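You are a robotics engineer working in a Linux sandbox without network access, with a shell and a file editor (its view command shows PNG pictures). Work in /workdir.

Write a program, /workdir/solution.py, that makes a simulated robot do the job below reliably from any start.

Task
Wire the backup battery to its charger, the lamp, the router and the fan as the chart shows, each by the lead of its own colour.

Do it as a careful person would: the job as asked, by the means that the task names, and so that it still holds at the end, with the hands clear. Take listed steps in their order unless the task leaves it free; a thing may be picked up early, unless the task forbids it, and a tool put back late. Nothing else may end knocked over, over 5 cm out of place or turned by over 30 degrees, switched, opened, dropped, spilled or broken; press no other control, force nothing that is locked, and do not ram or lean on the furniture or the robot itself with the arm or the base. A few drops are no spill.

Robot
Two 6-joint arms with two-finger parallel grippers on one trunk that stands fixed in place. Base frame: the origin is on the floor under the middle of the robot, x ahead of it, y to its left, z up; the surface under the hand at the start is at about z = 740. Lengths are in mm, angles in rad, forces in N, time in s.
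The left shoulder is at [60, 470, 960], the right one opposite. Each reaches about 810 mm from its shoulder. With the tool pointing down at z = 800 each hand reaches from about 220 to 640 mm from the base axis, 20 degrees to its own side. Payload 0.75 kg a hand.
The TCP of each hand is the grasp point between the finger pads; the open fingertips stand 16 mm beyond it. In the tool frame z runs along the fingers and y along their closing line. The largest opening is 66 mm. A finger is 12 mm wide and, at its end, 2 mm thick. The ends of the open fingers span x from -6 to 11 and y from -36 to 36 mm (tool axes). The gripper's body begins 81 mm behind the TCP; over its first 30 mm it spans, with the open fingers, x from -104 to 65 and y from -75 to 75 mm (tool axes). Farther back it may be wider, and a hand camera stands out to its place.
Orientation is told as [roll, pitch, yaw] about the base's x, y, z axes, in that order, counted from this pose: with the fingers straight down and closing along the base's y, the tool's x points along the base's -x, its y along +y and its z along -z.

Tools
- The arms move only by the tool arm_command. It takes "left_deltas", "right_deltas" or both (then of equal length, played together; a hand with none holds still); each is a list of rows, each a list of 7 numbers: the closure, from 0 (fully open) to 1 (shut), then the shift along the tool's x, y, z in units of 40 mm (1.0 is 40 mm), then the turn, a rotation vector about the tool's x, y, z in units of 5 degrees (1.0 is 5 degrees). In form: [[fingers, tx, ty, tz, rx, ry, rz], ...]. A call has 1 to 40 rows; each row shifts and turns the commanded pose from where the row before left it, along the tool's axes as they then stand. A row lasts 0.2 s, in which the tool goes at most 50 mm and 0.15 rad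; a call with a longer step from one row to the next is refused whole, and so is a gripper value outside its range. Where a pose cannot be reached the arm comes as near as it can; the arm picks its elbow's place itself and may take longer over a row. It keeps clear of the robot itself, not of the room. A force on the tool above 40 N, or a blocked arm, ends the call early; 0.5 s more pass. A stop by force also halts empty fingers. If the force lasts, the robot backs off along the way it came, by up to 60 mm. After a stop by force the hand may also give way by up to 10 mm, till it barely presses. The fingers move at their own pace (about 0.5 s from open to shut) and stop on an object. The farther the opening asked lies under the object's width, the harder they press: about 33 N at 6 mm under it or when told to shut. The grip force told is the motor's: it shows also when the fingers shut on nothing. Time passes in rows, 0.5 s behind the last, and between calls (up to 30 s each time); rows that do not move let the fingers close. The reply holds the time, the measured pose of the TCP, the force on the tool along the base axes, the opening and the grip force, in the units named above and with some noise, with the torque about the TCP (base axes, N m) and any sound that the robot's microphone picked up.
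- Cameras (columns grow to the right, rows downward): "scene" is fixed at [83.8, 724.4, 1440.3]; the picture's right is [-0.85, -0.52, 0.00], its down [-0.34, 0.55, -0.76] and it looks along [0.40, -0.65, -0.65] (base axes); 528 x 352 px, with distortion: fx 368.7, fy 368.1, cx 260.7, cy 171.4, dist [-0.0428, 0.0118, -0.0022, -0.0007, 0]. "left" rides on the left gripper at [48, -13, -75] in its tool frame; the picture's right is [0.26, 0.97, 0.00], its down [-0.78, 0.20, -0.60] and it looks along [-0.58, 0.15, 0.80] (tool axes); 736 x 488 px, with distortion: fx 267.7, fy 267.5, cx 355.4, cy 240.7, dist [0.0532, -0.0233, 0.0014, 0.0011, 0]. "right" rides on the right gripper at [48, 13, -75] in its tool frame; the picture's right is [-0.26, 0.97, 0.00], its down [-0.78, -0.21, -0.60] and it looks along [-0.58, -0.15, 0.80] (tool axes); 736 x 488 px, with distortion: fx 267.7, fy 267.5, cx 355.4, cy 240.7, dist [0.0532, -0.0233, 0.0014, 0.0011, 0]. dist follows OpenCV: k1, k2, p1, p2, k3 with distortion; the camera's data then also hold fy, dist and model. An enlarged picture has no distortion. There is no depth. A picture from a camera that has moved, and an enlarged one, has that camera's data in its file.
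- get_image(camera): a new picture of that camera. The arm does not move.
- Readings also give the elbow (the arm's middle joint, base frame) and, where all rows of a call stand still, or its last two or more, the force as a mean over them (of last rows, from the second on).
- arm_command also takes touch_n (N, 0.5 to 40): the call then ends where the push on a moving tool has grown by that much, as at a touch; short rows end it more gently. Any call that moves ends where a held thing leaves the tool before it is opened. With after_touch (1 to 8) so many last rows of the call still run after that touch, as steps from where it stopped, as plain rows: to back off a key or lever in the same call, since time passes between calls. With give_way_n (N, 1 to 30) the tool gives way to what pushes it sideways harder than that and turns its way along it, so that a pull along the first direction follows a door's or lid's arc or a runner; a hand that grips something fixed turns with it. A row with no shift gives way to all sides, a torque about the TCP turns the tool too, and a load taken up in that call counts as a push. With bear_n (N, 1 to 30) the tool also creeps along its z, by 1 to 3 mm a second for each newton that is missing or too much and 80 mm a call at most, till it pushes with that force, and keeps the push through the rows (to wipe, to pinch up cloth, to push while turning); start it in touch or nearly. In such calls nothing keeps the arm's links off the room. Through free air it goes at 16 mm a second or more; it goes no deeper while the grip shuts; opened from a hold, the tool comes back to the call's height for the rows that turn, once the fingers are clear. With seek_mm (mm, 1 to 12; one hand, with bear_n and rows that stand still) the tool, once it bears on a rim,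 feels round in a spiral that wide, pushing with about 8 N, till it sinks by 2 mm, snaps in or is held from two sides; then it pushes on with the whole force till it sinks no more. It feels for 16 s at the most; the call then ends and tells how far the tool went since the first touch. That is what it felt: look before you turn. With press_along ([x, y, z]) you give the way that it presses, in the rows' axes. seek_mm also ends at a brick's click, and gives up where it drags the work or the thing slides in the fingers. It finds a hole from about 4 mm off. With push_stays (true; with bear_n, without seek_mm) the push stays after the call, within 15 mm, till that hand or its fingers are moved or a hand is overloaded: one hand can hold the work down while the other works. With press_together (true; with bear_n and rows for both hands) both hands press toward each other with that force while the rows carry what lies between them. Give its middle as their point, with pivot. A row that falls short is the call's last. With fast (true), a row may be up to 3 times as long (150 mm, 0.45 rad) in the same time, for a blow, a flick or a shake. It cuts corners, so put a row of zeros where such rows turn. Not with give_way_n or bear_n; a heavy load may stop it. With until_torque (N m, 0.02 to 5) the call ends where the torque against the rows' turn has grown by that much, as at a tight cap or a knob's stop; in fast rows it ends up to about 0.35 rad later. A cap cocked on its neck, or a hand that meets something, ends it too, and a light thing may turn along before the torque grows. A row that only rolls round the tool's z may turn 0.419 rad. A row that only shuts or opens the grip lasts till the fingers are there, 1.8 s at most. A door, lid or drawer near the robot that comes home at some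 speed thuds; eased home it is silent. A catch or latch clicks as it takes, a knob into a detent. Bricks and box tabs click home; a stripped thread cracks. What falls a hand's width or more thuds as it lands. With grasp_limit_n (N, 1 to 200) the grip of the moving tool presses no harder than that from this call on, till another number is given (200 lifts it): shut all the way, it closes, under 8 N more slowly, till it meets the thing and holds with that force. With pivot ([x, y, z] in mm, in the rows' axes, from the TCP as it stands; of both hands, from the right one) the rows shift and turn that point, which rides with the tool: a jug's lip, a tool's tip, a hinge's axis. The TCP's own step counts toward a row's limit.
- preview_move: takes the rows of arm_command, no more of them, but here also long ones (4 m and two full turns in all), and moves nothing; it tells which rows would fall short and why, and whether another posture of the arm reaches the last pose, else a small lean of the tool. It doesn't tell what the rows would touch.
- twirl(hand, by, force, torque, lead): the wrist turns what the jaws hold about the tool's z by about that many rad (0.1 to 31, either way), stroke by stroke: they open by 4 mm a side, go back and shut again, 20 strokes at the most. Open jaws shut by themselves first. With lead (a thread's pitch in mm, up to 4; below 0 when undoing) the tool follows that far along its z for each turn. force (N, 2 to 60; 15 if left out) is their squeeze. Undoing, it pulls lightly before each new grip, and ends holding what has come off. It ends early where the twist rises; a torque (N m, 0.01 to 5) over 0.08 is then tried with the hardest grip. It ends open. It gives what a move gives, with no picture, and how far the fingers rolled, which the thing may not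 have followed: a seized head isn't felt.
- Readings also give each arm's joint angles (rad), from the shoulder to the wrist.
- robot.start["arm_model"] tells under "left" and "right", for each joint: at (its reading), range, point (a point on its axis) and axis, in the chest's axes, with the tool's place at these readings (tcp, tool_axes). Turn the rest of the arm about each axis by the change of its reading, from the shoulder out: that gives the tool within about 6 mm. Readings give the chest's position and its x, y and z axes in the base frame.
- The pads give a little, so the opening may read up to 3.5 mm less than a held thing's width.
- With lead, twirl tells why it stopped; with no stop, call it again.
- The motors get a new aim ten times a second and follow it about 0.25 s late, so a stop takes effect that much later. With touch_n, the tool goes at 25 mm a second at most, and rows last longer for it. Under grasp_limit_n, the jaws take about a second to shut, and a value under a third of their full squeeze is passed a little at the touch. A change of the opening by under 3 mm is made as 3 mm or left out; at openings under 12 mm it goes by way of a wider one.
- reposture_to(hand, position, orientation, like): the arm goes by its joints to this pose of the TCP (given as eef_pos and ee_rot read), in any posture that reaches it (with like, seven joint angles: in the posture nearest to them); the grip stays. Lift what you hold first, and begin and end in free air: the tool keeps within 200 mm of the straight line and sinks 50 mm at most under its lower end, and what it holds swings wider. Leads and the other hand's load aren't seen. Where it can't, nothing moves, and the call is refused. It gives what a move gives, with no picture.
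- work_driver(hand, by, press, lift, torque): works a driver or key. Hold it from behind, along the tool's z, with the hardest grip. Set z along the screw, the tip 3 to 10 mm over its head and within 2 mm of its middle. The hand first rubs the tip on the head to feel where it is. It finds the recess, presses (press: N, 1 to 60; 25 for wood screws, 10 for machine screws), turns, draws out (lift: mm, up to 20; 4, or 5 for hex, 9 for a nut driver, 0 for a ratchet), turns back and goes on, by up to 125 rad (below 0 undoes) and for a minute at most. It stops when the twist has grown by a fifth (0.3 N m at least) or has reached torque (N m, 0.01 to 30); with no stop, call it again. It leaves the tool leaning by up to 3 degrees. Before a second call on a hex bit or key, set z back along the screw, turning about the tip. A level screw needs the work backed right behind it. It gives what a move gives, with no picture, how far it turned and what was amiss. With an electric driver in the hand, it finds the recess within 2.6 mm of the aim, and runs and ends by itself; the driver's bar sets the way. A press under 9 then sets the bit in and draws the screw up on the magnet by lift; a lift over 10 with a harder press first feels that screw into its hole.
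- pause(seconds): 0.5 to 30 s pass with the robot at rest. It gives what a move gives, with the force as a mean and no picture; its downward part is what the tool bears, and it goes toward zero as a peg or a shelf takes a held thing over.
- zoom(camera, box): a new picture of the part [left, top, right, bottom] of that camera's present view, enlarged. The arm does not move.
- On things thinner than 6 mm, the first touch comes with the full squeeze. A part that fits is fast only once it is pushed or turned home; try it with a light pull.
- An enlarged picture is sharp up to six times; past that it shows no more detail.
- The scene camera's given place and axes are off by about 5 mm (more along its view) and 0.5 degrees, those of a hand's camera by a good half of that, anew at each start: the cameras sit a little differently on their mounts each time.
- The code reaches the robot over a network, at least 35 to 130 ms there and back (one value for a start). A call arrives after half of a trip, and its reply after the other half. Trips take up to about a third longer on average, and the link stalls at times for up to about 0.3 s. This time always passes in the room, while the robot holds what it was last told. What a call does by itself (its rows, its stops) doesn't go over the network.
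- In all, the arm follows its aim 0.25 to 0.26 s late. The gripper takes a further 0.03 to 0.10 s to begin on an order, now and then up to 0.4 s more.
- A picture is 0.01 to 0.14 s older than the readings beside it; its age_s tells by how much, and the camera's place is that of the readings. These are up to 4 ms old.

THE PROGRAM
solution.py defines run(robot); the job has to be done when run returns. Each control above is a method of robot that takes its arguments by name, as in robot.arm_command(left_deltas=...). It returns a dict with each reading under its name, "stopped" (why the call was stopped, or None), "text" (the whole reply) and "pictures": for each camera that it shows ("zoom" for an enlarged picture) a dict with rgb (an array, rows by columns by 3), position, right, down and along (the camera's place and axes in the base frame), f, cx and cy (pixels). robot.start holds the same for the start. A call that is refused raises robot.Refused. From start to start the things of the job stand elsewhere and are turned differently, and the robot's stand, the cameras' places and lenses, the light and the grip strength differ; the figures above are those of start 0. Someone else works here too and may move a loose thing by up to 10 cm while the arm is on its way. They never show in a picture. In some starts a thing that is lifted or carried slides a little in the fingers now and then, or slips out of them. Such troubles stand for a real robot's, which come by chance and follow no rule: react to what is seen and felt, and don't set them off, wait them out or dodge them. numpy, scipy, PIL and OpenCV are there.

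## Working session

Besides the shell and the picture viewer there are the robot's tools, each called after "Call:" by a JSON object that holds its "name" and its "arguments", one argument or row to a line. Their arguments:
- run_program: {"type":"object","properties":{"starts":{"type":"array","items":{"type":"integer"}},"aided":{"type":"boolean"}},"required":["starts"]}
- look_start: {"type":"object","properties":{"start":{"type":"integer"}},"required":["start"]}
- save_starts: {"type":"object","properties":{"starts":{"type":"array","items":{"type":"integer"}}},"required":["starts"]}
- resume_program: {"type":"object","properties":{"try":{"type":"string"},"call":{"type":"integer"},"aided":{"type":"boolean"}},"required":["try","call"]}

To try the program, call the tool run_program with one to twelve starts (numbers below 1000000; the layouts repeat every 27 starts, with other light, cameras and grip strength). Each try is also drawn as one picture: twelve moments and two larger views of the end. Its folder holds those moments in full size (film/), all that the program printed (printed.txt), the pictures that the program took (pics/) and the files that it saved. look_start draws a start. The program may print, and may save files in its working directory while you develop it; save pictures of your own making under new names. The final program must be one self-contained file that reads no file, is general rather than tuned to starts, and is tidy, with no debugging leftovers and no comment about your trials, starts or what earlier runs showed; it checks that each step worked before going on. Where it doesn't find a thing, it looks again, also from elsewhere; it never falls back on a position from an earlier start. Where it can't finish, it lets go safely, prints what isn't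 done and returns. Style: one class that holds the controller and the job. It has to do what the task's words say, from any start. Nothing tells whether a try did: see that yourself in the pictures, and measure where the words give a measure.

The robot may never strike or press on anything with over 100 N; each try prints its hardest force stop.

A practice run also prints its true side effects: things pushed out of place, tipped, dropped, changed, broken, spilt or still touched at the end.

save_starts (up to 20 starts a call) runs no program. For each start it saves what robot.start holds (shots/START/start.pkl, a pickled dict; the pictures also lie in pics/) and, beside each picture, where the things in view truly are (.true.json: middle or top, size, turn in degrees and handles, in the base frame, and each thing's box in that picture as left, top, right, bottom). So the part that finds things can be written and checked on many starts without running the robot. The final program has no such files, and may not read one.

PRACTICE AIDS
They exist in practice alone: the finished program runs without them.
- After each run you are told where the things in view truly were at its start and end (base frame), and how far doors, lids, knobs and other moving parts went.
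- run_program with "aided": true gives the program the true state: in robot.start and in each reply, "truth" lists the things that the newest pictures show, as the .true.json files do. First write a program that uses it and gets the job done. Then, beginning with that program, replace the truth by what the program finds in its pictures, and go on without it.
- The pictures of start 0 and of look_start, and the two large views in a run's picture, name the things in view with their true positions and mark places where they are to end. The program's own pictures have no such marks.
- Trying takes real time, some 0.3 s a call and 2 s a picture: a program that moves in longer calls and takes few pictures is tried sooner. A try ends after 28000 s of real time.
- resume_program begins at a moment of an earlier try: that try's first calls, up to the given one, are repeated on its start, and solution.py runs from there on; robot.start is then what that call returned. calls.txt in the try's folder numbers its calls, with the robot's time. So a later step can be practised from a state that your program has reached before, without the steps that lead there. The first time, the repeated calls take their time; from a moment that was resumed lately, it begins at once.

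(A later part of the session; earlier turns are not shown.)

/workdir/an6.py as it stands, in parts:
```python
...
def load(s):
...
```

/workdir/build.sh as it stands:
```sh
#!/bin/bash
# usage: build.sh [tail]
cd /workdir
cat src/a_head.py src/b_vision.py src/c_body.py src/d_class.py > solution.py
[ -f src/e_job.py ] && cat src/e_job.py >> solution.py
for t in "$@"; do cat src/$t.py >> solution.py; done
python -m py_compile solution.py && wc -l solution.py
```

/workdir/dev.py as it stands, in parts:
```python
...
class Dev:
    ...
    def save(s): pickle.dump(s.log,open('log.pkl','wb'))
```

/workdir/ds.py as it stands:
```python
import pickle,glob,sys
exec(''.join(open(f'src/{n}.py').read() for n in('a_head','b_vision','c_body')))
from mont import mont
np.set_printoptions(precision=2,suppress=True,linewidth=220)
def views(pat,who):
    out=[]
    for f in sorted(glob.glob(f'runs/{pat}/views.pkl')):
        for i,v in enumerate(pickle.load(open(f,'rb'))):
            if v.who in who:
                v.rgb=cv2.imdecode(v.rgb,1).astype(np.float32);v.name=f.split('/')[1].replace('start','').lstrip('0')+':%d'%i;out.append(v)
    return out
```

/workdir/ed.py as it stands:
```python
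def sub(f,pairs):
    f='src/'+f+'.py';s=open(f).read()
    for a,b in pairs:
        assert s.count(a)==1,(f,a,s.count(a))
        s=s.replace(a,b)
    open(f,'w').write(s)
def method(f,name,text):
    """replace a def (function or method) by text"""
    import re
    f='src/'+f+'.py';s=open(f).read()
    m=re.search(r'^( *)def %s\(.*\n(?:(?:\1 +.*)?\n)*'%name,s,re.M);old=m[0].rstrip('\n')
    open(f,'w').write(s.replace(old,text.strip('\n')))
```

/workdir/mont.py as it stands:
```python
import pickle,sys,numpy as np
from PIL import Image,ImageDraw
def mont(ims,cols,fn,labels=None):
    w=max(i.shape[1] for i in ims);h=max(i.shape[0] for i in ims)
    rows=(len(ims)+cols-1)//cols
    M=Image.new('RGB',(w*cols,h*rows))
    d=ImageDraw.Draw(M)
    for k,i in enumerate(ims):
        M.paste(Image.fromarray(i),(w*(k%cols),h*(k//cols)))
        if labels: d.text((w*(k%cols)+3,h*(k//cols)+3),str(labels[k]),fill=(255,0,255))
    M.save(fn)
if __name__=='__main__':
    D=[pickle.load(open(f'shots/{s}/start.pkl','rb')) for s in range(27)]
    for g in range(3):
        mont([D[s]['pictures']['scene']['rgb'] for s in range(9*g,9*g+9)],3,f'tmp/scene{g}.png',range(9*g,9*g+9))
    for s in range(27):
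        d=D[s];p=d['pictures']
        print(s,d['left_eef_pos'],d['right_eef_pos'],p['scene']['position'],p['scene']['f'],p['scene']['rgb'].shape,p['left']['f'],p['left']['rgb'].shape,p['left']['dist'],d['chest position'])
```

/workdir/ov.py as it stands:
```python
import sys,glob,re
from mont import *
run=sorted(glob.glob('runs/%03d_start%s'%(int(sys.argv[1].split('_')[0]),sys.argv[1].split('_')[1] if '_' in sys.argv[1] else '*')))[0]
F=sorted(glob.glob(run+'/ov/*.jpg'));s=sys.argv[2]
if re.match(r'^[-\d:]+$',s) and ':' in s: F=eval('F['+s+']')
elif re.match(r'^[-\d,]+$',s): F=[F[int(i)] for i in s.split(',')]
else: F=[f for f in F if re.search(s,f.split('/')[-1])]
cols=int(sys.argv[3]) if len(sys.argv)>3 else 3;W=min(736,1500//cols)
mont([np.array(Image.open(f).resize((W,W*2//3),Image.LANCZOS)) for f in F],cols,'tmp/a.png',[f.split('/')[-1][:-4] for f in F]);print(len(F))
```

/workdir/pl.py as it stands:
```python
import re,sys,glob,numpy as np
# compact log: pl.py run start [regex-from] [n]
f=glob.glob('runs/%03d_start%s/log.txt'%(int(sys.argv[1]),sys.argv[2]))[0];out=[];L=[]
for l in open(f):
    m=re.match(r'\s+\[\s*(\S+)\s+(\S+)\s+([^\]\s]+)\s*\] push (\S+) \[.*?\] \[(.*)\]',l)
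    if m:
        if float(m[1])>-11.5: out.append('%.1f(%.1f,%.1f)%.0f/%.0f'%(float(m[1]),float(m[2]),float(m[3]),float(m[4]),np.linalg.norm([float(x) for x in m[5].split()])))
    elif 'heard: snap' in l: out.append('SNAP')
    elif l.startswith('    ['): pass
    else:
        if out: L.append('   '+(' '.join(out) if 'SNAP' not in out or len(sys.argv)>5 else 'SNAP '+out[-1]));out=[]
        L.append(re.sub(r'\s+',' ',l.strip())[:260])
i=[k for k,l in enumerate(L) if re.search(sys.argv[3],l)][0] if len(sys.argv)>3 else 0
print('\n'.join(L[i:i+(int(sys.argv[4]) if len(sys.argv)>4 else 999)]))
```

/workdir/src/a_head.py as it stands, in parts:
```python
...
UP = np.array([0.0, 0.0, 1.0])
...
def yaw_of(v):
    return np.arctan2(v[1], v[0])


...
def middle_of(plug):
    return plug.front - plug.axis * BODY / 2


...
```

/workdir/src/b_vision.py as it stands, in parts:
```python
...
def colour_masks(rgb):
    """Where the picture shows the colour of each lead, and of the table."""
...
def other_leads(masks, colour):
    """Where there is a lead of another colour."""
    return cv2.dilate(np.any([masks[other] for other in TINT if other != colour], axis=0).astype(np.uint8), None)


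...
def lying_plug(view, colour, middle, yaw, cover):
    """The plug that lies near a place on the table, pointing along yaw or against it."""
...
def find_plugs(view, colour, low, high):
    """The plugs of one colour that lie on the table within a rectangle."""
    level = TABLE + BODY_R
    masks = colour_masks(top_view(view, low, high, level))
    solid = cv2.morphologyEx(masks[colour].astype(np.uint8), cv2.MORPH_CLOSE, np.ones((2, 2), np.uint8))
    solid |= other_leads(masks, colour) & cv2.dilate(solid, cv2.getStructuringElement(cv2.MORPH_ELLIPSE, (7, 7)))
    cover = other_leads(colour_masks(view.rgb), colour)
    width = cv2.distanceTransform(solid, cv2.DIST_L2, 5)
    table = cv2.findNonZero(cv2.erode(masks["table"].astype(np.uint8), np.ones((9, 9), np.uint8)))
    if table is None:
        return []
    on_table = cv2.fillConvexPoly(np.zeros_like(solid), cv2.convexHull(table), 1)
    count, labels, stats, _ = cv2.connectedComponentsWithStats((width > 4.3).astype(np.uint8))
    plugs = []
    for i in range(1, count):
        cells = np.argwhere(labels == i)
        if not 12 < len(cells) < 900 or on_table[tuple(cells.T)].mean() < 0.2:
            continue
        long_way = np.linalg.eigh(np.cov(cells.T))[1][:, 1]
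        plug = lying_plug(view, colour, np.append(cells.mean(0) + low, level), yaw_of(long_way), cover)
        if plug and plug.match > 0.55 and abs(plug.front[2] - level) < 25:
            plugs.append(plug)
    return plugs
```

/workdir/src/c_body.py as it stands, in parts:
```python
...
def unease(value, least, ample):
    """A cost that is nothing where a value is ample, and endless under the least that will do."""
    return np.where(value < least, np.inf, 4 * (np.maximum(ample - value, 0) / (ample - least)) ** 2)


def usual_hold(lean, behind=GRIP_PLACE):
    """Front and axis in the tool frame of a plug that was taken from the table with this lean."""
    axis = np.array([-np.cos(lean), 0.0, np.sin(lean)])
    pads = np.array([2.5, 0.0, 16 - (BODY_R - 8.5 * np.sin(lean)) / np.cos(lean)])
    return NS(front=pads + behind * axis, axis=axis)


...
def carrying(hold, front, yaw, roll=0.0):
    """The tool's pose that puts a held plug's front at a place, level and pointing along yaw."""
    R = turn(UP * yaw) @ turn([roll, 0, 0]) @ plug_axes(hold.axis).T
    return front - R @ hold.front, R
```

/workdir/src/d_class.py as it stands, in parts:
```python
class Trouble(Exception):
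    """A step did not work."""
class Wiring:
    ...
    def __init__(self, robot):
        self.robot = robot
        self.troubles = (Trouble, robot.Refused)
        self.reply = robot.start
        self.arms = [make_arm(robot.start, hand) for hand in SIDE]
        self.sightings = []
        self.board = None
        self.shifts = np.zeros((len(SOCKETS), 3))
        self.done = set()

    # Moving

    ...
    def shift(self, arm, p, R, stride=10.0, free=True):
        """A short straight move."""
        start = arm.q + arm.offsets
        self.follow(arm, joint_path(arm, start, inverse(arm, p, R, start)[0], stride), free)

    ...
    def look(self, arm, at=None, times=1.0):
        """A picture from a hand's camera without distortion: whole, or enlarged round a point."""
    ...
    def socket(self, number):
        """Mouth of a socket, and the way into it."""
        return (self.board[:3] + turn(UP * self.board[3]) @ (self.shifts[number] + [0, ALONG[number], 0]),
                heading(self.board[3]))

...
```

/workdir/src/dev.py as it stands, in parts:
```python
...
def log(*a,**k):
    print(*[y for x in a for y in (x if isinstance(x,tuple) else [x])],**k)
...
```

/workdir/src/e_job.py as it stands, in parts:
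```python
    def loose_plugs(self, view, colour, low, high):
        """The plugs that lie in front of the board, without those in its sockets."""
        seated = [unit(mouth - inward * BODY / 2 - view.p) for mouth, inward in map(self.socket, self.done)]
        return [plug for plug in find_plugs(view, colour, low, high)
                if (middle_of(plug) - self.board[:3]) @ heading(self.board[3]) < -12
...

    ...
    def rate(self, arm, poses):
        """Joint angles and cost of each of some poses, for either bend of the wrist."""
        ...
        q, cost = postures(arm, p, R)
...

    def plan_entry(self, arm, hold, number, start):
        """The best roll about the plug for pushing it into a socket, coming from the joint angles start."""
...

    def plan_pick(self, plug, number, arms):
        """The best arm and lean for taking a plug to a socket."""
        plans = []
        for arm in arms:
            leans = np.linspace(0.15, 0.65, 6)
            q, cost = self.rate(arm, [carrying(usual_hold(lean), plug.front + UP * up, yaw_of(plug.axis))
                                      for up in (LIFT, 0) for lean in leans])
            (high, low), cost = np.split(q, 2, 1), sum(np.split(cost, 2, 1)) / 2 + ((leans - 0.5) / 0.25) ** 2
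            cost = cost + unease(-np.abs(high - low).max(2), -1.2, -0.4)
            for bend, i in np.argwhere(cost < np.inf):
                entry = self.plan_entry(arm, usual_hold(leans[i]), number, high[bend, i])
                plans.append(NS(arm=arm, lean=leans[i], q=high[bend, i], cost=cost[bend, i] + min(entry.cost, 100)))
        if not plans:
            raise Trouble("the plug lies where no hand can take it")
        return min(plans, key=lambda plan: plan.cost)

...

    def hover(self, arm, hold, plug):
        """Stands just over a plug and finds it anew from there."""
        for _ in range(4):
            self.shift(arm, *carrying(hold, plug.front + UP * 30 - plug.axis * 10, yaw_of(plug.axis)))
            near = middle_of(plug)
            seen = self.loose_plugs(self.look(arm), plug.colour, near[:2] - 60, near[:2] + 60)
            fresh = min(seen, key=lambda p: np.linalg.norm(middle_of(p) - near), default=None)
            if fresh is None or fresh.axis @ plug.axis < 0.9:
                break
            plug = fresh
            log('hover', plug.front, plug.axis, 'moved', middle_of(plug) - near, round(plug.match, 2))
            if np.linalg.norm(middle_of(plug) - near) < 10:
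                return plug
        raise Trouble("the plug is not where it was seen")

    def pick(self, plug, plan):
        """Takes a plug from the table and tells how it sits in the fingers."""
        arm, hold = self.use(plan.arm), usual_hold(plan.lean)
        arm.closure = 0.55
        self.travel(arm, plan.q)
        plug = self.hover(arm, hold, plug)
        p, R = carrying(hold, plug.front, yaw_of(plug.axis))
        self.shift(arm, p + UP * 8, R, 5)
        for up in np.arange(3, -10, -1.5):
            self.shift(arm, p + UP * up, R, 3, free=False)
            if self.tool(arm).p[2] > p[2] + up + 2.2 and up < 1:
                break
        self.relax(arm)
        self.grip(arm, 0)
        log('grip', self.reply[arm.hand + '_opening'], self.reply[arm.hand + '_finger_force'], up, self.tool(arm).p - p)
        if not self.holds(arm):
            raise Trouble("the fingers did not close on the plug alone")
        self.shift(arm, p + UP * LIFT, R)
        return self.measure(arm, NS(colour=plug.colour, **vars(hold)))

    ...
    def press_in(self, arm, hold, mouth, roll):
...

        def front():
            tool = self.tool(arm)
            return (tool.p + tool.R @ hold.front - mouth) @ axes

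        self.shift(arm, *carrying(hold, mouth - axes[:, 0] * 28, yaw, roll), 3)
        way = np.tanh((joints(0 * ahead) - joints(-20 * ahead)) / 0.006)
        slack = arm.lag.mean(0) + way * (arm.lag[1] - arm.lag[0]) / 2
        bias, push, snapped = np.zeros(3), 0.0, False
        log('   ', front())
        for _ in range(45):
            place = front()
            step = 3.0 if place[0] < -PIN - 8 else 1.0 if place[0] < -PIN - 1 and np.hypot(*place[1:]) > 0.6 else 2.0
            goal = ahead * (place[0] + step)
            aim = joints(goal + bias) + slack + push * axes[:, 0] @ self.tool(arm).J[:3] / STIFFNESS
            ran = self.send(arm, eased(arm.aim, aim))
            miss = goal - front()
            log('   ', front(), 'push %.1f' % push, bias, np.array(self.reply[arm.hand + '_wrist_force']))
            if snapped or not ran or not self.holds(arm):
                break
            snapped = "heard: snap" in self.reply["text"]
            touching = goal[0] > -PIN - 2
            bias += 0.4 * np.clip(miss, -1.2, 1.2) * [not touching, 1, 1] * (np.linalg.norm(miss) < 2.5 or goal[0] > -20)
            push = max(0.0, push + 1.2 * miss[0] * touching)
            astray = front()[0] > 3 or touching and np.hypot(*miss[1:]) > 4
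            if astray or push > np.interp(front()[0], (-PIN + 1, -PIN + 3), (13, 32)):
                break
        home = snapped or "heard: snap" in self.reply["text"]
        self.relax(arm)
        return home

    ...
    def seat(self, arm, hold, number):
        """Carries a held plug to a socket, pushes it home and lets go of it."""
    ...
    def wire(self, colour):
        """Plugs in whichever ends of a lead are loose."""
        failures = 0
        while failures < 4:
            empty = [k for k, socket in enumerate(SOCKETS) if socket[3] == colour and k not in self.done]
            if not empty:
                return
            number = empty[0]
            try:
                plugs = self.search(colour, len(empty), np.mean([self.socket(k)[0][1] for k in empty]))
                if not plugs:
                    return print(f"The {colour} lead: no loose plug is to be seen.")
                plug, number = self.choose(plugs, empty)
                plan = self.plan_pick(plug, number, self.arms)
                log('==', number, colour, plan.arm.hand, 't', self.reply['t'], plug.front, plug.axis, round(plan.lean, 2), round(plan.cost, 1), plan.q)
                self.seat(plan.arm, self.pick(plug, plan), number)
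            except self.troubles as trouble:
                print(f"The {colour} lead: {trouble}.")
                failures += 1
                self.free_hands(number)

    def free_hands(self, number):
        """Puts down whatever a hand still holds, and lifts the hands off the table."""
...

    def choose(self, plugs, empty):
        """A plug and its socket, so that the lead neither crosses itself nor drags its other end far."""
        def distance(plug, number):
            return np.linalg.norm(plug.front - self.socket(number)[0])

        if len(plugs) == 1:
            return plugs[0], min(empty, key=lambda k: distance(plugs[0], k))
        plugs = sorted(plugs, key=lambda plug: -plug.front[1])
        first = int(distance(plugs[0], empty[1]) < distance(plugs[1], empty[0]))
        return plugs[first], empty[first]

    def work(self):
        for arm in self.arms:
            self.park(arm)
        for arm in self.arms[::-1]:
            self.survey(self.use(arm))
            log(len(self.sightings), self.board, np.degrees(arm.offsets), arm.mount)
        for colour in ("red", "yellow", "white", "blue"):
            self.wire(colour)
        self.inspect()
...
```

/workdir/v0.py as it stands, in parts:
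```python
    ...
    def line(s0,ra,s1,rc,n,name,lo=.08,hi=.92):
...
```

View /workdir/tmp/a.png

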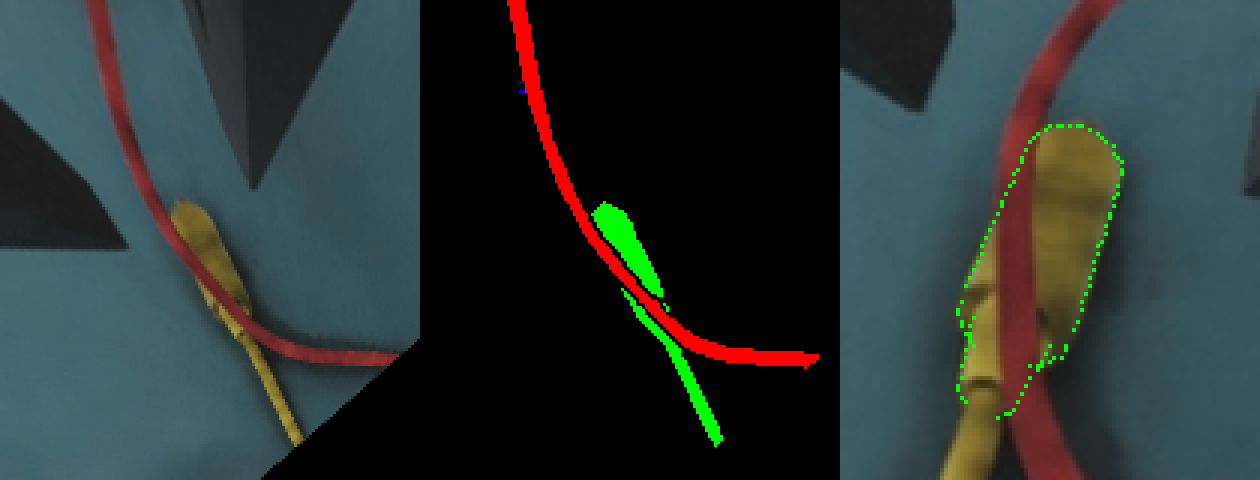

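```bash
cd /workdir && python - <<'E'
from ed import *
sub('b_vision',[('''    solid |= other_leads(masks, colour) & cv2.dilate(solid, cv2.getStructuringElement(cv2.MORPH_ELLIPSE, (7, 7)))
''','''    spread = cv2.dilate(solid, None, iterations=2) | cv2.morphologyEx(solid, cv2.MORPH_CLOSE, None, iterations=6)
    solid |= spread & cv2.dilate(other_leads(masks, colour), None, iterations=2)
''')])
method('e_job','hover','''
    def hover(self, arm, hold, plug):
        """Stands just over a plug and finds it anew from there."""
        for _ in range(4):
            self.shift(arm, *carrying(hold, plug.front + UP * 30, yaw_of(plug.axis)))
            view, near = self.look(arm), middle_of(plug)
            fresh = lying_plug(view, plug.colour, near, yaw_of(plug.axis), other_leads(colour_masks(view.rgb), plug.colour))
            if fresh is None or fresh.match < 0.75:
                seen = self.loose_plugs(view, plug.colour, near[:2] - 60, near[:2] + 60)
                fresh = min(seen, key=lambda p: np.linalg.norm(middle_of(p) - near), default=None)
            if fresh is None or fresh.axis @ plug.axis < 0.9:
                break
            plug = fresh
            log('hover', plug.front, plug.axis, 'moved', middle_of(plug) - near, round(plug.match, 2))
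            if np.linalg.norm(middle_of(plug) - near) < 10:
                return plug
        raise Trouble("the plug is not where it was seen")
''')
method('e_job','plan_pick','''
    def plan_pick(self, arm, plug, number):
        """The ways in which an arm can take a plug, each with its cost up to the socket."""
        leans = np.linspace(-0.35, 0.65, 11)
        q, cost = self.rate(arm, [carrying(usual_hold(lean), plug.front + UP * up, yaw_of(plug.axis))
                                  for up in (LIFT, 0) for lean in leans])
        (high, low), cost = np.split(q, 2, 1), sum(np.split(cost, 2, 1)) / 2 + ((leans - 0.5) / 0.25) ** 2
        cost = cost + unease(-np.abs(high - low).max(2), -1.2, -0.4)
        for bend, i in np.argwhere(cost < cost.min() + 6):
            entry = self.plan_entry(arm, usual_hold(leans[i]), number, high[bend, i])
            yield NS(arm=arm, plug=plug, number=number, lean=leans[i], q=high[bend, i],
                     cost=cost[bend, i] + min(entry.cost, 30))
''')
method('e_job','choose','''
    def choose(self, plugs, empty):
        """The best plan. Left plug goes to left socket; what drags the other end far, or has failed, comes last."""
        def distance(plug, number):
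            return np.linalg.norm(plug.front - self.socket(number)[0])

        def cost(plan):
            drag = max([distance(other, plan.number) for other in plugs if other is not plan.plug], default=0)
            failed = sum(2 + 2 * (p.arm is plan.arm) * (1 + (abs(p.lean - plan.lean) < 0.15))
                         for p in self.failed if p.number == plan.number)
            return plan.cost + drag / 40 + failed + 10 * (1 - plan.plug.match)

        plugs = sorted(plugs, key=lambda plug: -plug.front[1])
        numbers = empty if len(plugs) == len(empty) else [min(empty, key=lambda k: distance(plugs[0], k))]
        plans = [plan for pair in zip(plugs, numbers) for arm in self.arms for plan in self.plan_pick(arm, *pair)]
        if not plans:
            raise Trouble("its plug lies where no hand can take it")
        return min(plans, key=cost)
''')
sub('e_job',[('''            number = empty[0]
            try:''','''            plan = None
            try:'''),('''                plug, number = self.choose(plugs, empty)
                plan = self.plan_pick(plug, number, self.arms)
                log('==', number, colour, plan.arm.hand, 't', self.reply['t'], plug.front, plug.axis, round(plan.lean, 2), round(plan.cost, 1), plan.q)
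                self.seat(plan.arm, self.pick(plug, plan), number)
''','''                plan = self.choose(plugs, empty)
                log('==', plan.number, colour, plan.arm.hand, 't', self.reply['t'], plan.plug.front, plan.plug.axis, round(plan.lean, 2), round(plan.cost, 1), plan.q)
                self.seat(plan.arm, self.pick(plan), plan.number)
'''),('''                self.free_hands(number)
''','''                if plan:
                    self.failed.append(plan)
                    self.free_hands(plan.number)
'''),('def pick(self, plug, plan):','def pick(self, plan):'),('plug = self.hover(arm, hold, plug)','plug = self.hover(arm, hold, plan.plug)'),
('''            bias += 0.4 * np.clip(miss, -1.2, 1.2) * [not touching, 1, 1] * (np.linalg.norm(miss) < 2.5 or goal[0] > -20)
''','''            bias += 0.4 * np.clip(miss, -1.2, 1.2)
            if touching:
                bias = np.clip(bias, free_bias - [0, 0.7, 2], free_bias + [0, 0.7, 2])
            else:
                free_bias = bias.copy()
'''),('bias, push, snapped = np.zeros(3), 0.0, False','bias, free_bias, push, snapped = np.zeros(3), np.zeros(3), 0.0, False'),
('(13, 32)','(13, 40)')])
sub('d_class',[('        self.done = set()\n','        self.done = set()\n        self.failed = []\n')])
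E
python v4.py 017_start1 42,43; ./build.sh dev
```

```text
17_1:42 ['r [544.  54. 746.] 0.08 0.64', 'y [373. 325. 746.] 0.45 0.88', 'y [455. 153. 746.] 0.45 0.94']
17_1:43 ['y [373. 325. 746.] 0.44 0.95']
1085 solution.py
```

Call:
{"name": "run_program", "arguments": {
  "starts": [1,10,12,16]
}}

```text
start 1: the program ran to its end; ended at 797 s after 532 calls; force stops 1, the hardest at 40 N; side effects: none; picture: runs/020_start1/film.png
truly, at the start (base frame, mm): red lead middle [286.0, 64.0, 743.0]; red plug middle [359.0, 244.0, 747.0], turned -75.0 degrees; red plug middle [436.0, -57.0, 746.0], turned -76.0 degrees; yellow lead middle [323.0, 195.0, 743.0]; yellow plug middle [356.0, 316.0, 746.0], turned -65.0 degrees; yellow plug middle [438.0, 145.0, 746.0], turned -64.0 degrees; white lead middle [345.0, -222.0, 743.0]; white plug middle [387.0, -342.0, 746.0], turned -111.0 degrees; white plug middle [456.0, -165.0, 746.0], turned -112.0 degrees; blue lead middle [330.0, -284.0, 742.0]; blue plug middle [468.0, -422.0, 746.0], turned -82.0 degrees; blue plug middle [425.0, -115.0, 746.0], turned -82.0 degrees
truly, at the end (base frame, mm): red lead middle [412.0, 141.0, 767.0]; red plug middle [474.0, 333.0, 782.0], turned -82.0 degrees; red plug middle [507.0, 63.0, 782.0], turned -82.0 degrees; yellow lead middle [422.0, 94.0, 764.0]; yellow plug middle [491.0, 194.0, 782.0], turned -82.0 degrees; yellow plug middle [513.0, 12.0, 781.0], turned -83.0 degrees; white lead middle [501.0, -119.0, 774.0]; white plug middle [541.0, -224.0, 782.0], turned -85.0 degrees; white plug middle [519.0, -40.0, 782.0], turned -83.0 degrees; blue lead middle [421.0, -239.0, 753.0]; blue plug middle [557.0, -362.0, 782.0], turned -83.0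 degrees; blue plug middle [525.0, -91.0, 781.0], turned -84.0 degrees
   >> t=134 stopped in row 3 (right hand): the force on the tool passed its limit at 40 N (the readings are fr
>> miss 2
The red lead: the socket cannot be made out.
>> miss 2
>> miss 1
The blue lead: the fingers did not close on the plug alone.
DONE [0, 1, 2, 3, 4, 5, 6, 7]

start 10: the program ran to its end; ended at 810 s after 525 calls; force stops 2, the hardest at 40 N; side effects: none; picture: runs/020_start10/film.png
truly, at the start (base frame, mm): red lead middle [341.0, 249.0, 742.0]; red plug middle [450.0, 410.0, 746.0], turned -87.0 degrees; red plug middle [464.0, 100.0, 746.0], turned -85.0 degrees; yellow lead middle [297.0, 167.0, 744.0]; yellow plug middle [414.0, 200.0, 746.0], turned -127.0 degrees; yellow plug middle [314.0, 38.0, 746.0], turned -126.0 degrees; white lead middle [282.0, -187.0, 743.0]; white plug middle [353.0, -290.0, 746.0], turned -96.0 degrees; white plug middle [375.0, -102.0, 746.0], turned -97.0 degrees; blue lead middle [263.0, -181.0, 742.0]; blue plug middle [355.0, -351.0, 746.0], turned -98.0 degrees; blue plug middle [400.0, -44.0, 746.0], turned -98.0 degrees
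truly, at the end (base frame, mm): red lead middle [404.0, 235.0, 754.0]; red plug middle [537.0, 358.0, 782.0], turned -95.0 degrees; red plug middle [510.0, 88.0, 781.0], turned -96.0 degrees; yellow lead middle [433.0, 135.0, 767.0]; yellow plug middle [523.0, 219.0, 782.0], turned -95.0 degrees; yellow plug middle [505.0, 35.0, 782.0], turned -94.0 degrees; white lead middle [410.0, -108.0, 762.0]; white plug middle [481.0, -201.0, 782.0], turned -96.0 degrees; white plug middle [499.0, -16.0, 781.0], turned -94.0 degrees; blue lead middle [361.0, -193.0, 756.0]; blue plug middle [468.0, -338.0, 782.0], turned -96.0 degrees; blue plug middle [495.0, -68.0, 782.0], turned -96.0 degrees
   >> t=278 stopped in row 3 (left hand): the force on the tool passed its limit at 40 N (the readings are fro
>> miss 3
The yellow lead: the socket cannot be made out.
   >> t=436 stopped in row 3 (left hand): the force on the tool passed its limit at 40 N (the readings are fro
The blue lead: the plug slipped out of the fingers.
DONE [0, 1, 2, 3, 4, 5, 6, 7]

start 12: the program ran to its end; ended at 685 s after 462 calls; force stops 0; side effects: none; picture: runs/020_start12/film.png
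truly, at the start (base frame, mm): red lead middle [280.0, 226.0, 743.0]; red plug middle [366.0, 374.0, 746.0], turned -82.0 degrees; red plug middle [411.0, 67.0, 746.0], turned -82.0 degrees; yellow lead middle [240.0, 265.0, 743.0]; yellow plug middle [359.0, 303.0, 746.0], turned -121.0 degrees; yellow plug middle [261.0, 141.0, 747.0], turned -121.0 degrees; white lead middle [345.0, -87.0, 743.0]; white plug middle [390.0, -205.0, 746.0], turned -110.0 degrees; white plug middle [455.0, -26.0, 746.0], turned -110.0 degrees; blue lead middle [318.0, -137.0, 742.0]; blue plug middle [445.0, -282.0, 746.0], turned -85.0 degrees; blue plug middle [421.0, 26.0, 746.0], turned -85.0 degrees
truly, at the end (base frame, mm): red lead middle [365.0, 327.0, 757.0]; red plug middle [464.0, 453.0, 782.0], turned -85.0 degrees; red plug middle [488.0, 182.0, 782.0], turned -85.0 degrees; yellow lead middle [401.0, 215.0, 768.0]; yellow plug middle [476.0, 314.0, 782.0], turned -86.0 degrees; yellow plug middle [492.0, 130.0, 782.0], turned -85.0 degrees; white lead middle [423.0, -22.0, 768.0]; white plug middle [513.0, -107.0, 782.0], turned -85.0 degrees; white plug middle [497.0, 79.0, 782.0], turned -85.0 degrees; blue lead middle [393.0, -123.0, 755.0]; blue plug middle [525.0, -244.0, 782.0], turned -85.0 degrees; blue plug middle [501.0, 27.0, 781.0], turned -85.0 degrees
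The yellow lead: the socket cannot be reached with this grip.
DONE [0, 1, 2, 3, 4, 5, 6, 7]

start 16: the program ran to its end; ended at 732 s after 478 calls; force stops 1, the hardest at 40 N; side effects: none; picture: runs/020_start16/film.png
truly, at the start (base frame, mm): red lead middle [252.0, 213.0, 742.0]; red plug middle [359.0, 376.0, 746.0], turned -85.0 degrees; red plug middle [378.0, 66.0, 746.0], turned -83.0 degrees; yellow lead middle [234.0, 149.0, 744.0]; yellow plug middle [354.0, 188.0, 746.0], turned -121.0 degrees; yellow plug middle [256.0, 25.0, 746.0], turned -121.0 degrees; white lead middle [319.0, -85.0, 743.0]; white plug middle [361.0, -204.0, 746.0], turned -112.0 degrees; white plug middle [431.0, -27.0, 746.0], turned -112.0 degrees; blue lead middle [283.0, -267.0, 743.0]; blue plug middle [406.0, -416.0, 746.0], turned -87.0 degrees; blue plug middle [390.0, -107.0, 746.0], turned -87.0 degrees
truly, at the end (base frame, mm): red lead middle [368.0, 218.0, 756.0]; red plug middle [489.0, 354.0, 782.0], turned -91.0 degrees; red plug middle [486.0, 82.0, 782.0], turned -91.0 degrees; yellow lead middle [402.0, 127.0, 769.0]; yellow plug middle [487.0, 213.0, 781.0], turned -91.0 degrees; yellow plug middle [485.0, 29.0, 782.0], turned -91.0 degrees; white lead middle [403.0, -115.0, 762.0]; white plug middle [483.0, -208.0, 781.0], turned -91.0 degrees; white plug middle [485.0, -22.0, 781.0], turned -91.0 degrees; blue lead middle [362.0, -213.0, 755.0]; blue plug middle [481.0, -347.0, 782.0], turned -90.0 degrees; blue plug middle [484.0, -74.0, 781.0], turned -90.0 degrees
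The yellow lead: the socket cannot be reached with this grip.
   >> t=554 stopped in row 3 (right hand): the force on the tool passed its limit at 40 N (the readings are fr
DONE [0, 1, 2, 3, 4, 5, 6, 7]
```

```bash
cd /workdir && cat > cs.py <<'E'
import pickle,glob,sys,numpy as np
np.set_printoptions(precision=1,suppress=True,linewidth=220)
def calls(p):
    out=[]
    for f in sorted(glob.glob(f'runs/{p}/calls.pkl')):
        for c in pickle.load(open(f,'rb')):
            c['run']=f.split('/')[1];c['tau']=-(c['F']@c['J'][:3]+c['T']*1000@c['J'][3:]/200)/1000;c['e']=(c['aim']-c['q'])*1000;c['d']=(c['q']-c['q0'])*1000;out.append(c)
    return out
E
cat > d.py <<'E'
from cs import *
import cv2
from PIL import Image,ImageDraw
C=calls('020_start1')
for c in C:
    if 130<c['t']<146: print(round(c['t']),c['who'][:3],c['p'],c['e'].round(),c['d'].round(),(c['lag'][:,1:3]*1000).round().ravel(),c['F'])
W=Image.new('RGB',(1500,1000),'white');D=ImageDraw.Draw(W)
for r,(run,h) in enumerate((('020_start1','right'),('020_start10','left'),('020_start12','left'),('020_start16','right'))):
    C=[c for c in calls(run) if c['hand']==h and c['ran']]
    for j in range(6):
        ox,oy=j*250+125,r*250+125;k=8 if j<3 else 30
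        D.line([ox-120,oy,ox+120,oy],fill='gray');D.line([ox,oy-120,ox,oy+120],fill='gray')
        K=.28 if j<3 else .055;D.line([ox-100,oy+50*K*k,ox+100,oy-50*K*k],fill='green')
        for c in C:
            x,y=ox+np.clip(c['e'][j]*2,-123,123),oy-np.clip(c['tau'][j]*k,-123,123);D.ellipse([x-1,y-1,x+1,y+1],fill='red' if c['who'][0]=='press_in' else 'blue')
W.save('tmp/a.png')
E
python d.py
```

```text
131 ['press_in', 'seat', 'wire'] [502.4  61.3 793.1] [-25. -16. -20. -16. -15.  -3.] [-2.  1. -2. -0. -3. -7.] [-36. -14.  -6.   3.] [-20.2 -18.8   2.7]
132 ['press_in', 'seat', 'wire'] [502.9  61.4 793. ] [-27. -13. -27. -19. -13.  -2.] [-1.  2. -4.  6.  1. -7.] [-36. -14.  -6.   3.] [-22.7 -19.8   3.6]
133 ['press_in', 'seat', 'wire'] [503.4  61.5 792.7] [-32. -13. -32.  -8. -11. -18.] [  1.   1.   1. -13.  -4.  14.] [-36. -14.  -6.   3.] [-15.9  -8.7   2.6]
134 ['press_in', 'seat', 'wire'] [503.8  61.2 792.7] [-36. -12. -34.  -2. -14. -18.] [ 1.  1. -2. -7.  4. -2.] [-36. -14.  -6.   3.] [ -7.4 -10.3   3.3]
136 ['relax', 'press_in', 'seat'] [503.6  61.3 793. ] [  1. -22.  -2. -11.  -8.  -0.] [ 0.  1. -4.  2.  5.  5.] [-36. -14.  -6.   3.] [ -8.8 -13.9  -5.6]
139 ['follow', 'shift', 'seat'] [480.3  61.3 799.6] [  4. -31.   9.  -8.  -5.   4.] [ 34. -80. 146. -86. -66. 112.] [-36. -14.  -6.   3.] [11.2 17.7 -6.2]
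141 ['follow', 'travel', 'seat'] [429.7  55.8 800.8] [  3. -29.  10.  -8.  -5.  12.] [  69. -122.  247. -183.  -97.  238.] [-36. -14.  -6.   3.] [ 7.6 15.2 -6.2]
144 ['follow', 'shift', 'sight_socket'] [471.5  67.1 813.9] [ -2.  25. -22.   2.  13.  -0.] [ -55.   86. -221.  189.   90. -230.] [-34. -13.  -5.   5.] [-10.3 -16.5   3.4]
```

View /workdir/tmp/a.png

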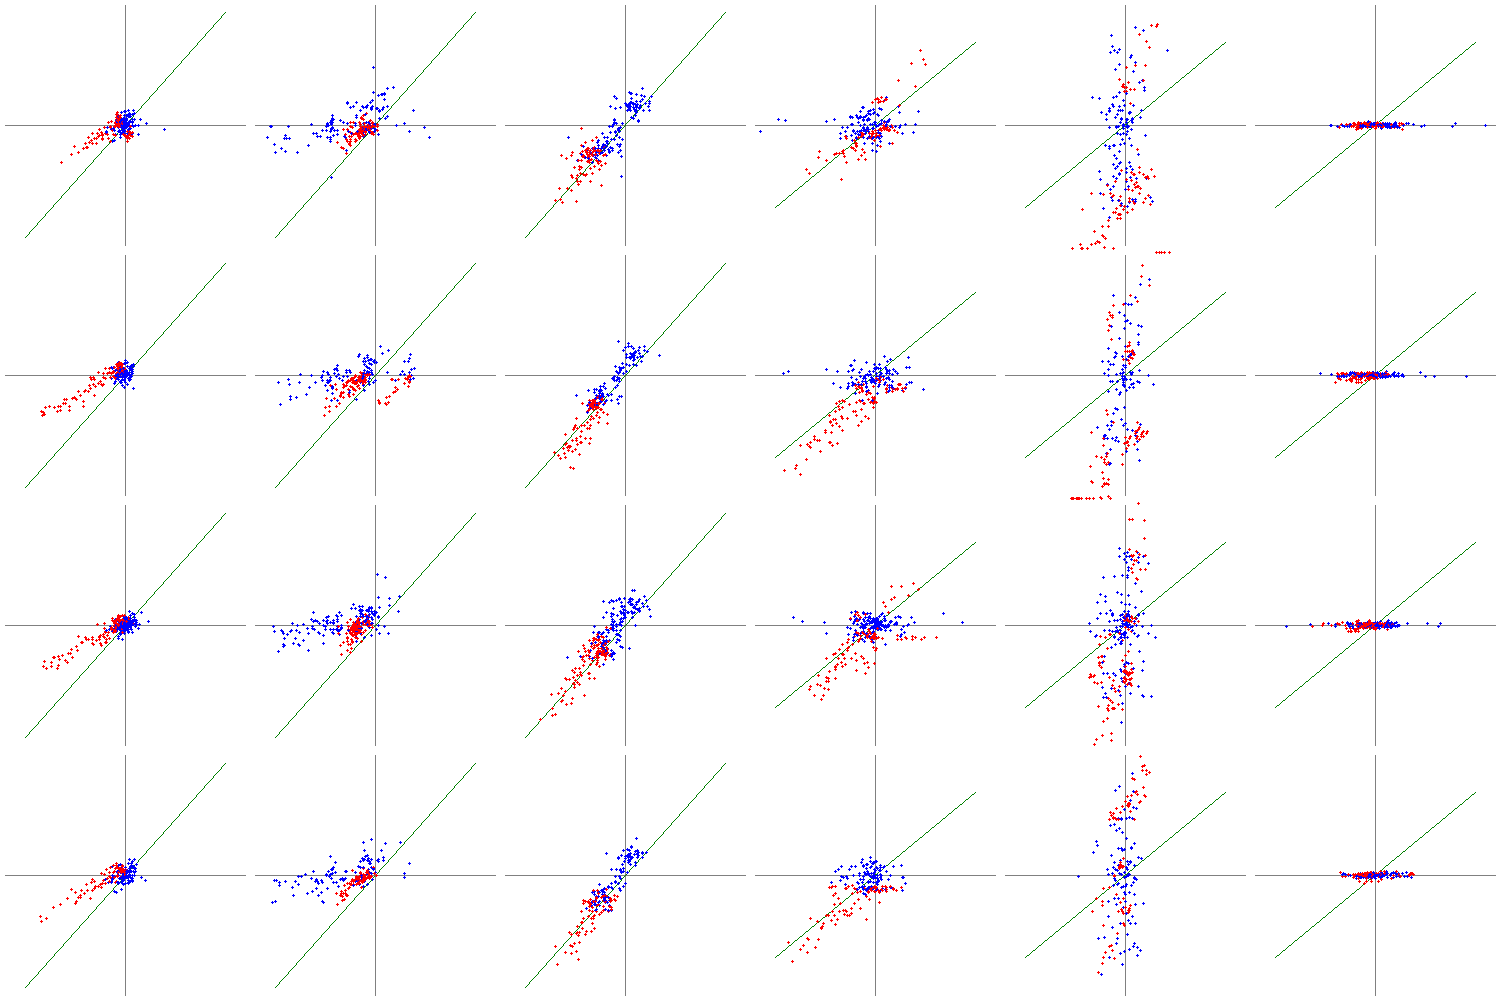

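```bash
cd /workdir && cat > d.py <<'E'
from cs import *
for run,h in (('020_start1','right'),('020_start10','left'),('020_start12','right')):
    C=[c for c in calls(run) if c['hand']==h];o=[];last=None;lw=None
    for c in C:
        if last is not None and np.abs(c['a0']-last).max()>1e-6: o.append('[RESET%s]'%('P' if np.abs(c['a0']-last).max()>.3 else ''))
        last=c['aim'];w=[x for x in c['who'] if x not in('follow','shift','travel','go')][0][:2]
        if abs(c['d'][1])>6 and (w!=lw or w not in('pr',)) and c['t']<420: o.append('%s%s%.0f'%(w,'v' if c['d'][1]>0 else '^',c['e'][1]));lw=w
    print(run,h,' '.join(o))
E
python d.py
```

```text
020_start1 right pa^-16 suv19 suv15 suv11 su^-19 su^-19 su^-15 [RESETP] su^-26 [RESETP] su^-24 suv-0 pa^-22 piv-2 hov-4 piv-6 piv-5 pi^-45 sev-9 siv-7 prv-6 [RESET] se^-31 se^-29 siv25 la^-21 lav17 le^-24 pa^-3 [RESETP] [RESETP]
020_start10 left pa^-13 suv15 suv6 suv10 su^-24 su^-14 su^-16 [RESETP] su^-27 [RESETP] su^-22 suv-1 sev-3 piv-3 hov-6 piv-9 piv-8 pi^-47 se^-43 siv-9 prv-5 le^-48 se^-32 piv-0 [RESETP] pi^-30 hov-2 piv-4 piv-4 piv-5 pi^-33 sev-5 siv-4 prv-7 le^-43 se^-38 [RESETP] sev-6 se^-37 piv-5 hov-4 piv-6 piv-4 pi^-42 sev-6 siv-7 prv-7 [RESET] se^-23 se^-23 siv18 la^-19 lav19 le^-22 se^-9 piv17 hov17 piv13 piv18 pi^-21 sev14 siv18 prv17 le^-26 se^-12 pi^17 [RESETP] piv-6 hov-6 piv-4 piv-4 pi^-39 sev-3 siv-5 [RESET] [RESETP]
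020_start12 right pa^-13 suv19 suv20 suv14 su^-17 su^-12 su^-18 [RESETP] su^-29 su^-30 [RESETP] su^-27 suv-0 pa^-26 sev-3 piv3 hov-3 piv-1 piv-6 piv-1 pi^-35 sev-1 siv-4 prv-8 [RESETP] [RESETP]
```

```bash
cd /workdir && cat > d.py <<'E'
from cs import *
import itertools
C=calls(sys.argv[1]);X={};
for k,g in itertools.groupby(C,lambda c:(c['run'],c['hand'],c['who'][0])):
    g=[c for c in g if c['ran']]
    if k[2]!='press_in' or len(g)<16: continue
    e=np.array([c['e'] for c in g]);t=np.array([c['tau'] for c in g])
    X.setdefault(k[:2],[]).append((e[-4:].mean(0)-e[3:8].mean(0),t[-4:].mean(0)-t[3:8].mean(0)))
for k,x in X.items():
    x=np.array(x);print(k,len(x),((x[:,0]*x[:,1]).sum(0)/(x[:,0]**2).sum(0)*1000).round(),np.sqrt((x[:,0]**2).mean(0)).round())
E
python d.py '020*'; python pl.py 20 1 'miss 2' 40 | cut -c1-330; python pl.py 20 10 '== . blue' 8
```

```text
('020_start1', 'right') 5 [192. 149. 337.  57.  85.   7.] [15.  7. 11. 17. 18.  4.]
('020_start1', 'left') 4 [174. 312. 259.  59. 126.   3.] [25.  6. 15. 29.  9. 10.]
('020_start10', 'left') 5 [154. 190. 398.  59.  99.   8.] [25. 12. 14. 29. 23.  6.]
('020_start10', 'right') 4 [165. 212. 407.  50.  56.  -6.] [34. 13. 12. 35. 13. 10.]
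('020_start12', 'left') 6 [159. 284. 313.  63. 112.  13.] [24.  6. 17. 21. 13.  9.]
('020_start12', 'right') 2 [181. 220. 606.  31.  55.   3.] [10.  8.  8. 30. 11. 19.]
('020_start16', 'left') 4 [154. 221. 431.  49. 106.  -1.] [19.  9. 11. 23. 15.  6.]
('020_start16', 'right') 4 [162. 185. 326.  58. 129.   8.] [22.  9. 15. 25. 10.  9.]
>> miss 2
entry 2.9 0.4 [ 1.02 0.86 1.28 -0.57 0.41 1.48]
held [-10.07 -0.67 19.85] change [ 0.12 -0.01 -0.01] [ 1. -0. 0.] 0.84
ring [ 1.24 -1.86 1.88] 0.11 0.14
The red lead: the socket cannot be made out.
== 0 red left t 162.1 [377.22 247.66 746.79] [ 1. 0.02 -0.01] 0.55 0.3 [ 0.87 0.28 2.32 -1.2 0.45 1.97]
hover [376.4 247.84 746.66] [ 1. 0.02 -0.02] moved [-0.81 0.15 -0.05] 0.9
grip 11.6 32.7 -4.5 [ 2.82 -0.96 -0.47]
held [-9.63 -0.13 20.68] change [-2.99 -0.13 0.36] [ 1. 0. -0.02] 0.98
entry 0.2 0.1 [ 0.65 0.32 2.34 -1.35 0.46 1.97]
held [-9.6 -0.15 20.68] change [-0.02 -0.02 -0.02] [ 1. -0. -0.] 0.98
ring [-1.14 0.39 0.18] 0.71 0.65
   SNAP 0.5(-0.0,-0.2)16/23
== 2 red left t 230.8 [449.78 -62.21 746.24] [ 0.92 -0.39 -0.01] 0.55 2.6 [ 1.05 0.94 1.02 -0.46 0.78 0.92]
hover [449.32 -61.25 746.76] [ 0.92 -0.39 -0.01] moved [-0.51 0.84 0.5 ] 0.98
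grip 11.4 33.7 -4.5 [ 0.73 -0.58 -1.3 ]
held [-11.42 -0.17 21. ] change [-1.3 -0.17 1.03] [ 1. 0. -0.02] 0.95
entry 0.5 -0.1 [ 1.01 0.73 1.49 -0.75 0.72 1.68]
held [-11.4 -0.14 20.94] change [-0.04 0.03 0.04] [1. 0. 0.] 0.98
ring [ 1.98 1.23 -0.5 ] 0.9 0.79
   -11.5(0.0,-0.6)0/15 -10.8(-0.9,-0.8)1/15 -10.8(-0.9,-0.9)1/18 -10.8(-0.9,-0.8)3/5 -10.7(-1.0,-0.9)6/7 -10.6(-1.0,-0.9)8/12 -10.6(-1.0,-0.9)10/20 -10.4(-0.8,-0.5)13/20
>> miss 2
entry 0.3 -0.1 [ 1.01 0.73 1.49 -0.74 0.71 1.67]
held [-11.32 -0.13 20.86] change [-0.11 0.01 0.02] [ 1. 0. -0.] 0.96
ring [ 1.98 1.01 -0.68] 1.0 0.75
   SNAP -2.3(-0.3,0.8)22/34
== 1 yellow left t 325.1 [374.71 324.98 745.19] [ 0.9 0.44 -0.01] 0.55 2.3 [ 0.78 0.26 2.36 -1.06 0.6 2.16]
hover [374.82 324.41 745.83] [0.9 0.44 0. ] moved [ 0.08 -0.52 0.52] 0.94
grip 11.8 33.1 0.0 [ 2.67 -3.48 2.96]
held [-9.72 -0.64 23.59] change [-1.4 -0.64 -2.07] [ 1. -0.03 -0.01] 0.67
entry 1.8 0.6 [ 1. 0.78 1.52 -0.81 1.26 1.39]
held [-9.72 -0.59 23.68] change [ 0.05 0.05 -0.08] [1. 0. 0.] 0.81
ring [-0.3 1.23 -0.1 ] 0.56 0.18
   -10.9(6.2,-2.1)0/30 -9.4(6.0,-2.1)0/33
>> miss 1
entry 1.5 0.6 [ 1. 0.78 1.52 -0.81 1.26 1.39]
held [-9.55 -0.57 23.5 ] change [-0.24 0.02 0.06] [ 1. 0.01 -0. ] 0.79
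ring [-0.7 0.82 0.05] 1.0 0.42
   SNAP 0.2(-1.5,0.3)13/30
== 3 yellow left t 409.4 [448.11 145.78 746.55] [ 0.43 0.9 -0. ] 0.45 2.4 [ 0.89 0.88 1.11 -0.41 1.37 2.14]
== 5 blue right t 607.5 [417.81 -40.64 746.93] [ 0.99 -0.13 -0.02] 0.55 0.7 [ 1.09 0.76 1.38 -0.67 0.92 1.61]
hover [417.53 -40.9 747.97] [ 0.99 -0.14 -0.02] moved [-0.26 -0.15 1.11] 0.92
grip 12.1 32.8 -1.5 [1.73 0.25 1.48]
The blue lead: the plug slipped out of the fingers.
== 7 blue right t 643.8 [ 374.31 -350.47 745.78] [ 0.99 -0.13 0. ] 0.65 1.0 [ 0.68 0.19 2.59 1.32 -0.47 -0.6 ]
hover [ 373.42 -348.15 746.34] [ 0.99 -0.14 -0.03] moved [-0.87 2.45 0.96] 0.93
grip 11.2 32.9 -6.0 [ 0.12 0.78 -2.49]
held [-12.27 1.81 22.72] change [-0.2 1.81 2.3 ] [ 1. -0. -0.02] 0.84
```

```bash
cd /workdir && cat > d.py <<'E'
from cs import *
import itertools
C=calls(sys.argv[1])
for k,g in itertools.groupby(C,lambda c:(c['run'],c['hand'],c['who'][:3])):
    g=list(g)
    if k[2]!=['follow','shift','pick'] or len(g)<3: continue
    z=np.array([c['p'][2] for c in g]);print(k[0][9:],k[1][0],round(g[0]['t']),'%.1f'%z[-1],np.diff(z),(g[-1]['p']-g[0]['p'])[:2],np.array([c['F'][2] for c in g]).round().astype(int))
E
python d.py '020_start1*' | head -26;python ov.py 20_1 '_(3[2-9].|40.)\.jpg' 4
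```

```text
1 r 87 758.7 [-5.1 -1.3 -0.9 -0.2 -0.1] [0.1 0.4] [ 5  3  4  6  7 12]
1 l 171 758.6 [-6.3 -1.2 -1.1 -1.6 -1.3  0. ] [-0.4  2.6] [5 4 5 6 4 5 5]
1 l 239 758.5 [-5.8 -1.5 -1.1 -0.9  0.1  0.1] [-0.9 -1.6] [4 4 5 3 7 7 6]
1 l 334 761.3 [-5.4 -1.1 -0.9] [ 1.5 -0.2] [5 5 4 6]
1 l 418 758.5 [-5.1 -2.4 -0.4 -2.3 -0.1] [-1.8 -2.9] [ 4  4  4 -5  5  6]
1 r 491 758.3 [-4.9  0.5 -3.   0.8 -0.9 -0. ] [ 3.3 -2.4] [ 3  3 -3  4 -3  9 13]
1 r 563 758.7 [-1.3 -1.1 -2.2 -2.3  0.1 -0.1] [0.7 1. ] [2 2 3 3 4 6 9]
1 r 624 763.7 [-6.1 -0.9 -1.1] [ 0.4 -1. ] [6 7 7 6]
1 r 656 758.4 [-4.  -2.4 -1.8 -0.4 -0.5 -0. ] [4.  0.2] [ 5  5  4  5  3  8 12]
1 r 720 762.8 [-4.5 -0.9 -1.9] [1.9 2.2] [6 7 8 9]
10 l 86 759.5 [-3.2 -2.  -0.5  0.   0.1] [ 1.  -1.3] [ 3  3  3  7 10 10]
10 l 158 759.5 [-5.1 -2.6 -0.7 -0.6 -0.1] [0.8 0.1] [6 6 4 6 4 9]
10 l 229 758.7 [-4.1 -1.1 -1.4 -1.  -0. ] [ 0.2 -1.1] [5 4 5 4 7 9]
10 l 312 763.3 [-5.4 -0.9 -1. ] [-0.3  1.5] [4 4 4 6]
10 l 386 759.3 [-3.9 -0.7 -1.  -0.  -0. ] [ 0.3 -0.7] [ 5  4  5  8 12 14]
10 r 464 758.3 [-6.3 -0.8 -0.8 -1.4 -1.9 -1.4 -0.1] [-1.8 -1. ] [ 6  4  4  5  3  4  6 10]
10 r 539 758.4 [-5.5 -1.1 -0.6 -2.3 -0.8 -0.5  0. ] [-0.5  0.1] [3 4 4 4 3 5 5 7]
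10 r 617 762.1 [-3.  -0.6 -3.9 -0.9] [-0.5 -0.6] [4 6 7 4 6]
10 r 657 756.8 [-4.7 -1.4 -0.9 -0.8 -0.5 -0.4  0. ] [0.3 0.4] [ 7  4  5  4  5 12 24 25]
10 r 728 757.9 [-5.1 -2.4 -3.1 -0.3  0.1  0.1] [-0.6  1.5] [ 4  4  4  4  4  0 12]
12 l 86 758.9 [-4.8 -1.4  0.1  0.  -0. ] [1.1 0.7] [ 4  3  4 -2  5  6]
12 l 146 759.0 [-3.8 -2.8 -2.1 -0.3 -1.4 -0.2] [-1.1  1.4] [ 7  7  6  7  7 12 21]
12 l 220 759.1 [-4.6 -1.8 -2.1 -1.  -0.2  0. ] [ 0.3 -1.1] [ 6  7  7  4  7 15 19]
12 l 289 755.8 [-4.7 -0.1  0. ] [ 1.5 -2.2] [ 2  6 14 13]
12 l 321 759.1 [-5.7 -1.7 -1.9 -0.9 -1.1  0.1] [-0.7  0.7] [4 3 3 3 4 6 8]
12 r 393 758.3 [-5.4 -0.4 -0.6 -2.3 -0.  -0.2] [1.  0.4] [ 4  4 -6  4  4  4  9]
11
```

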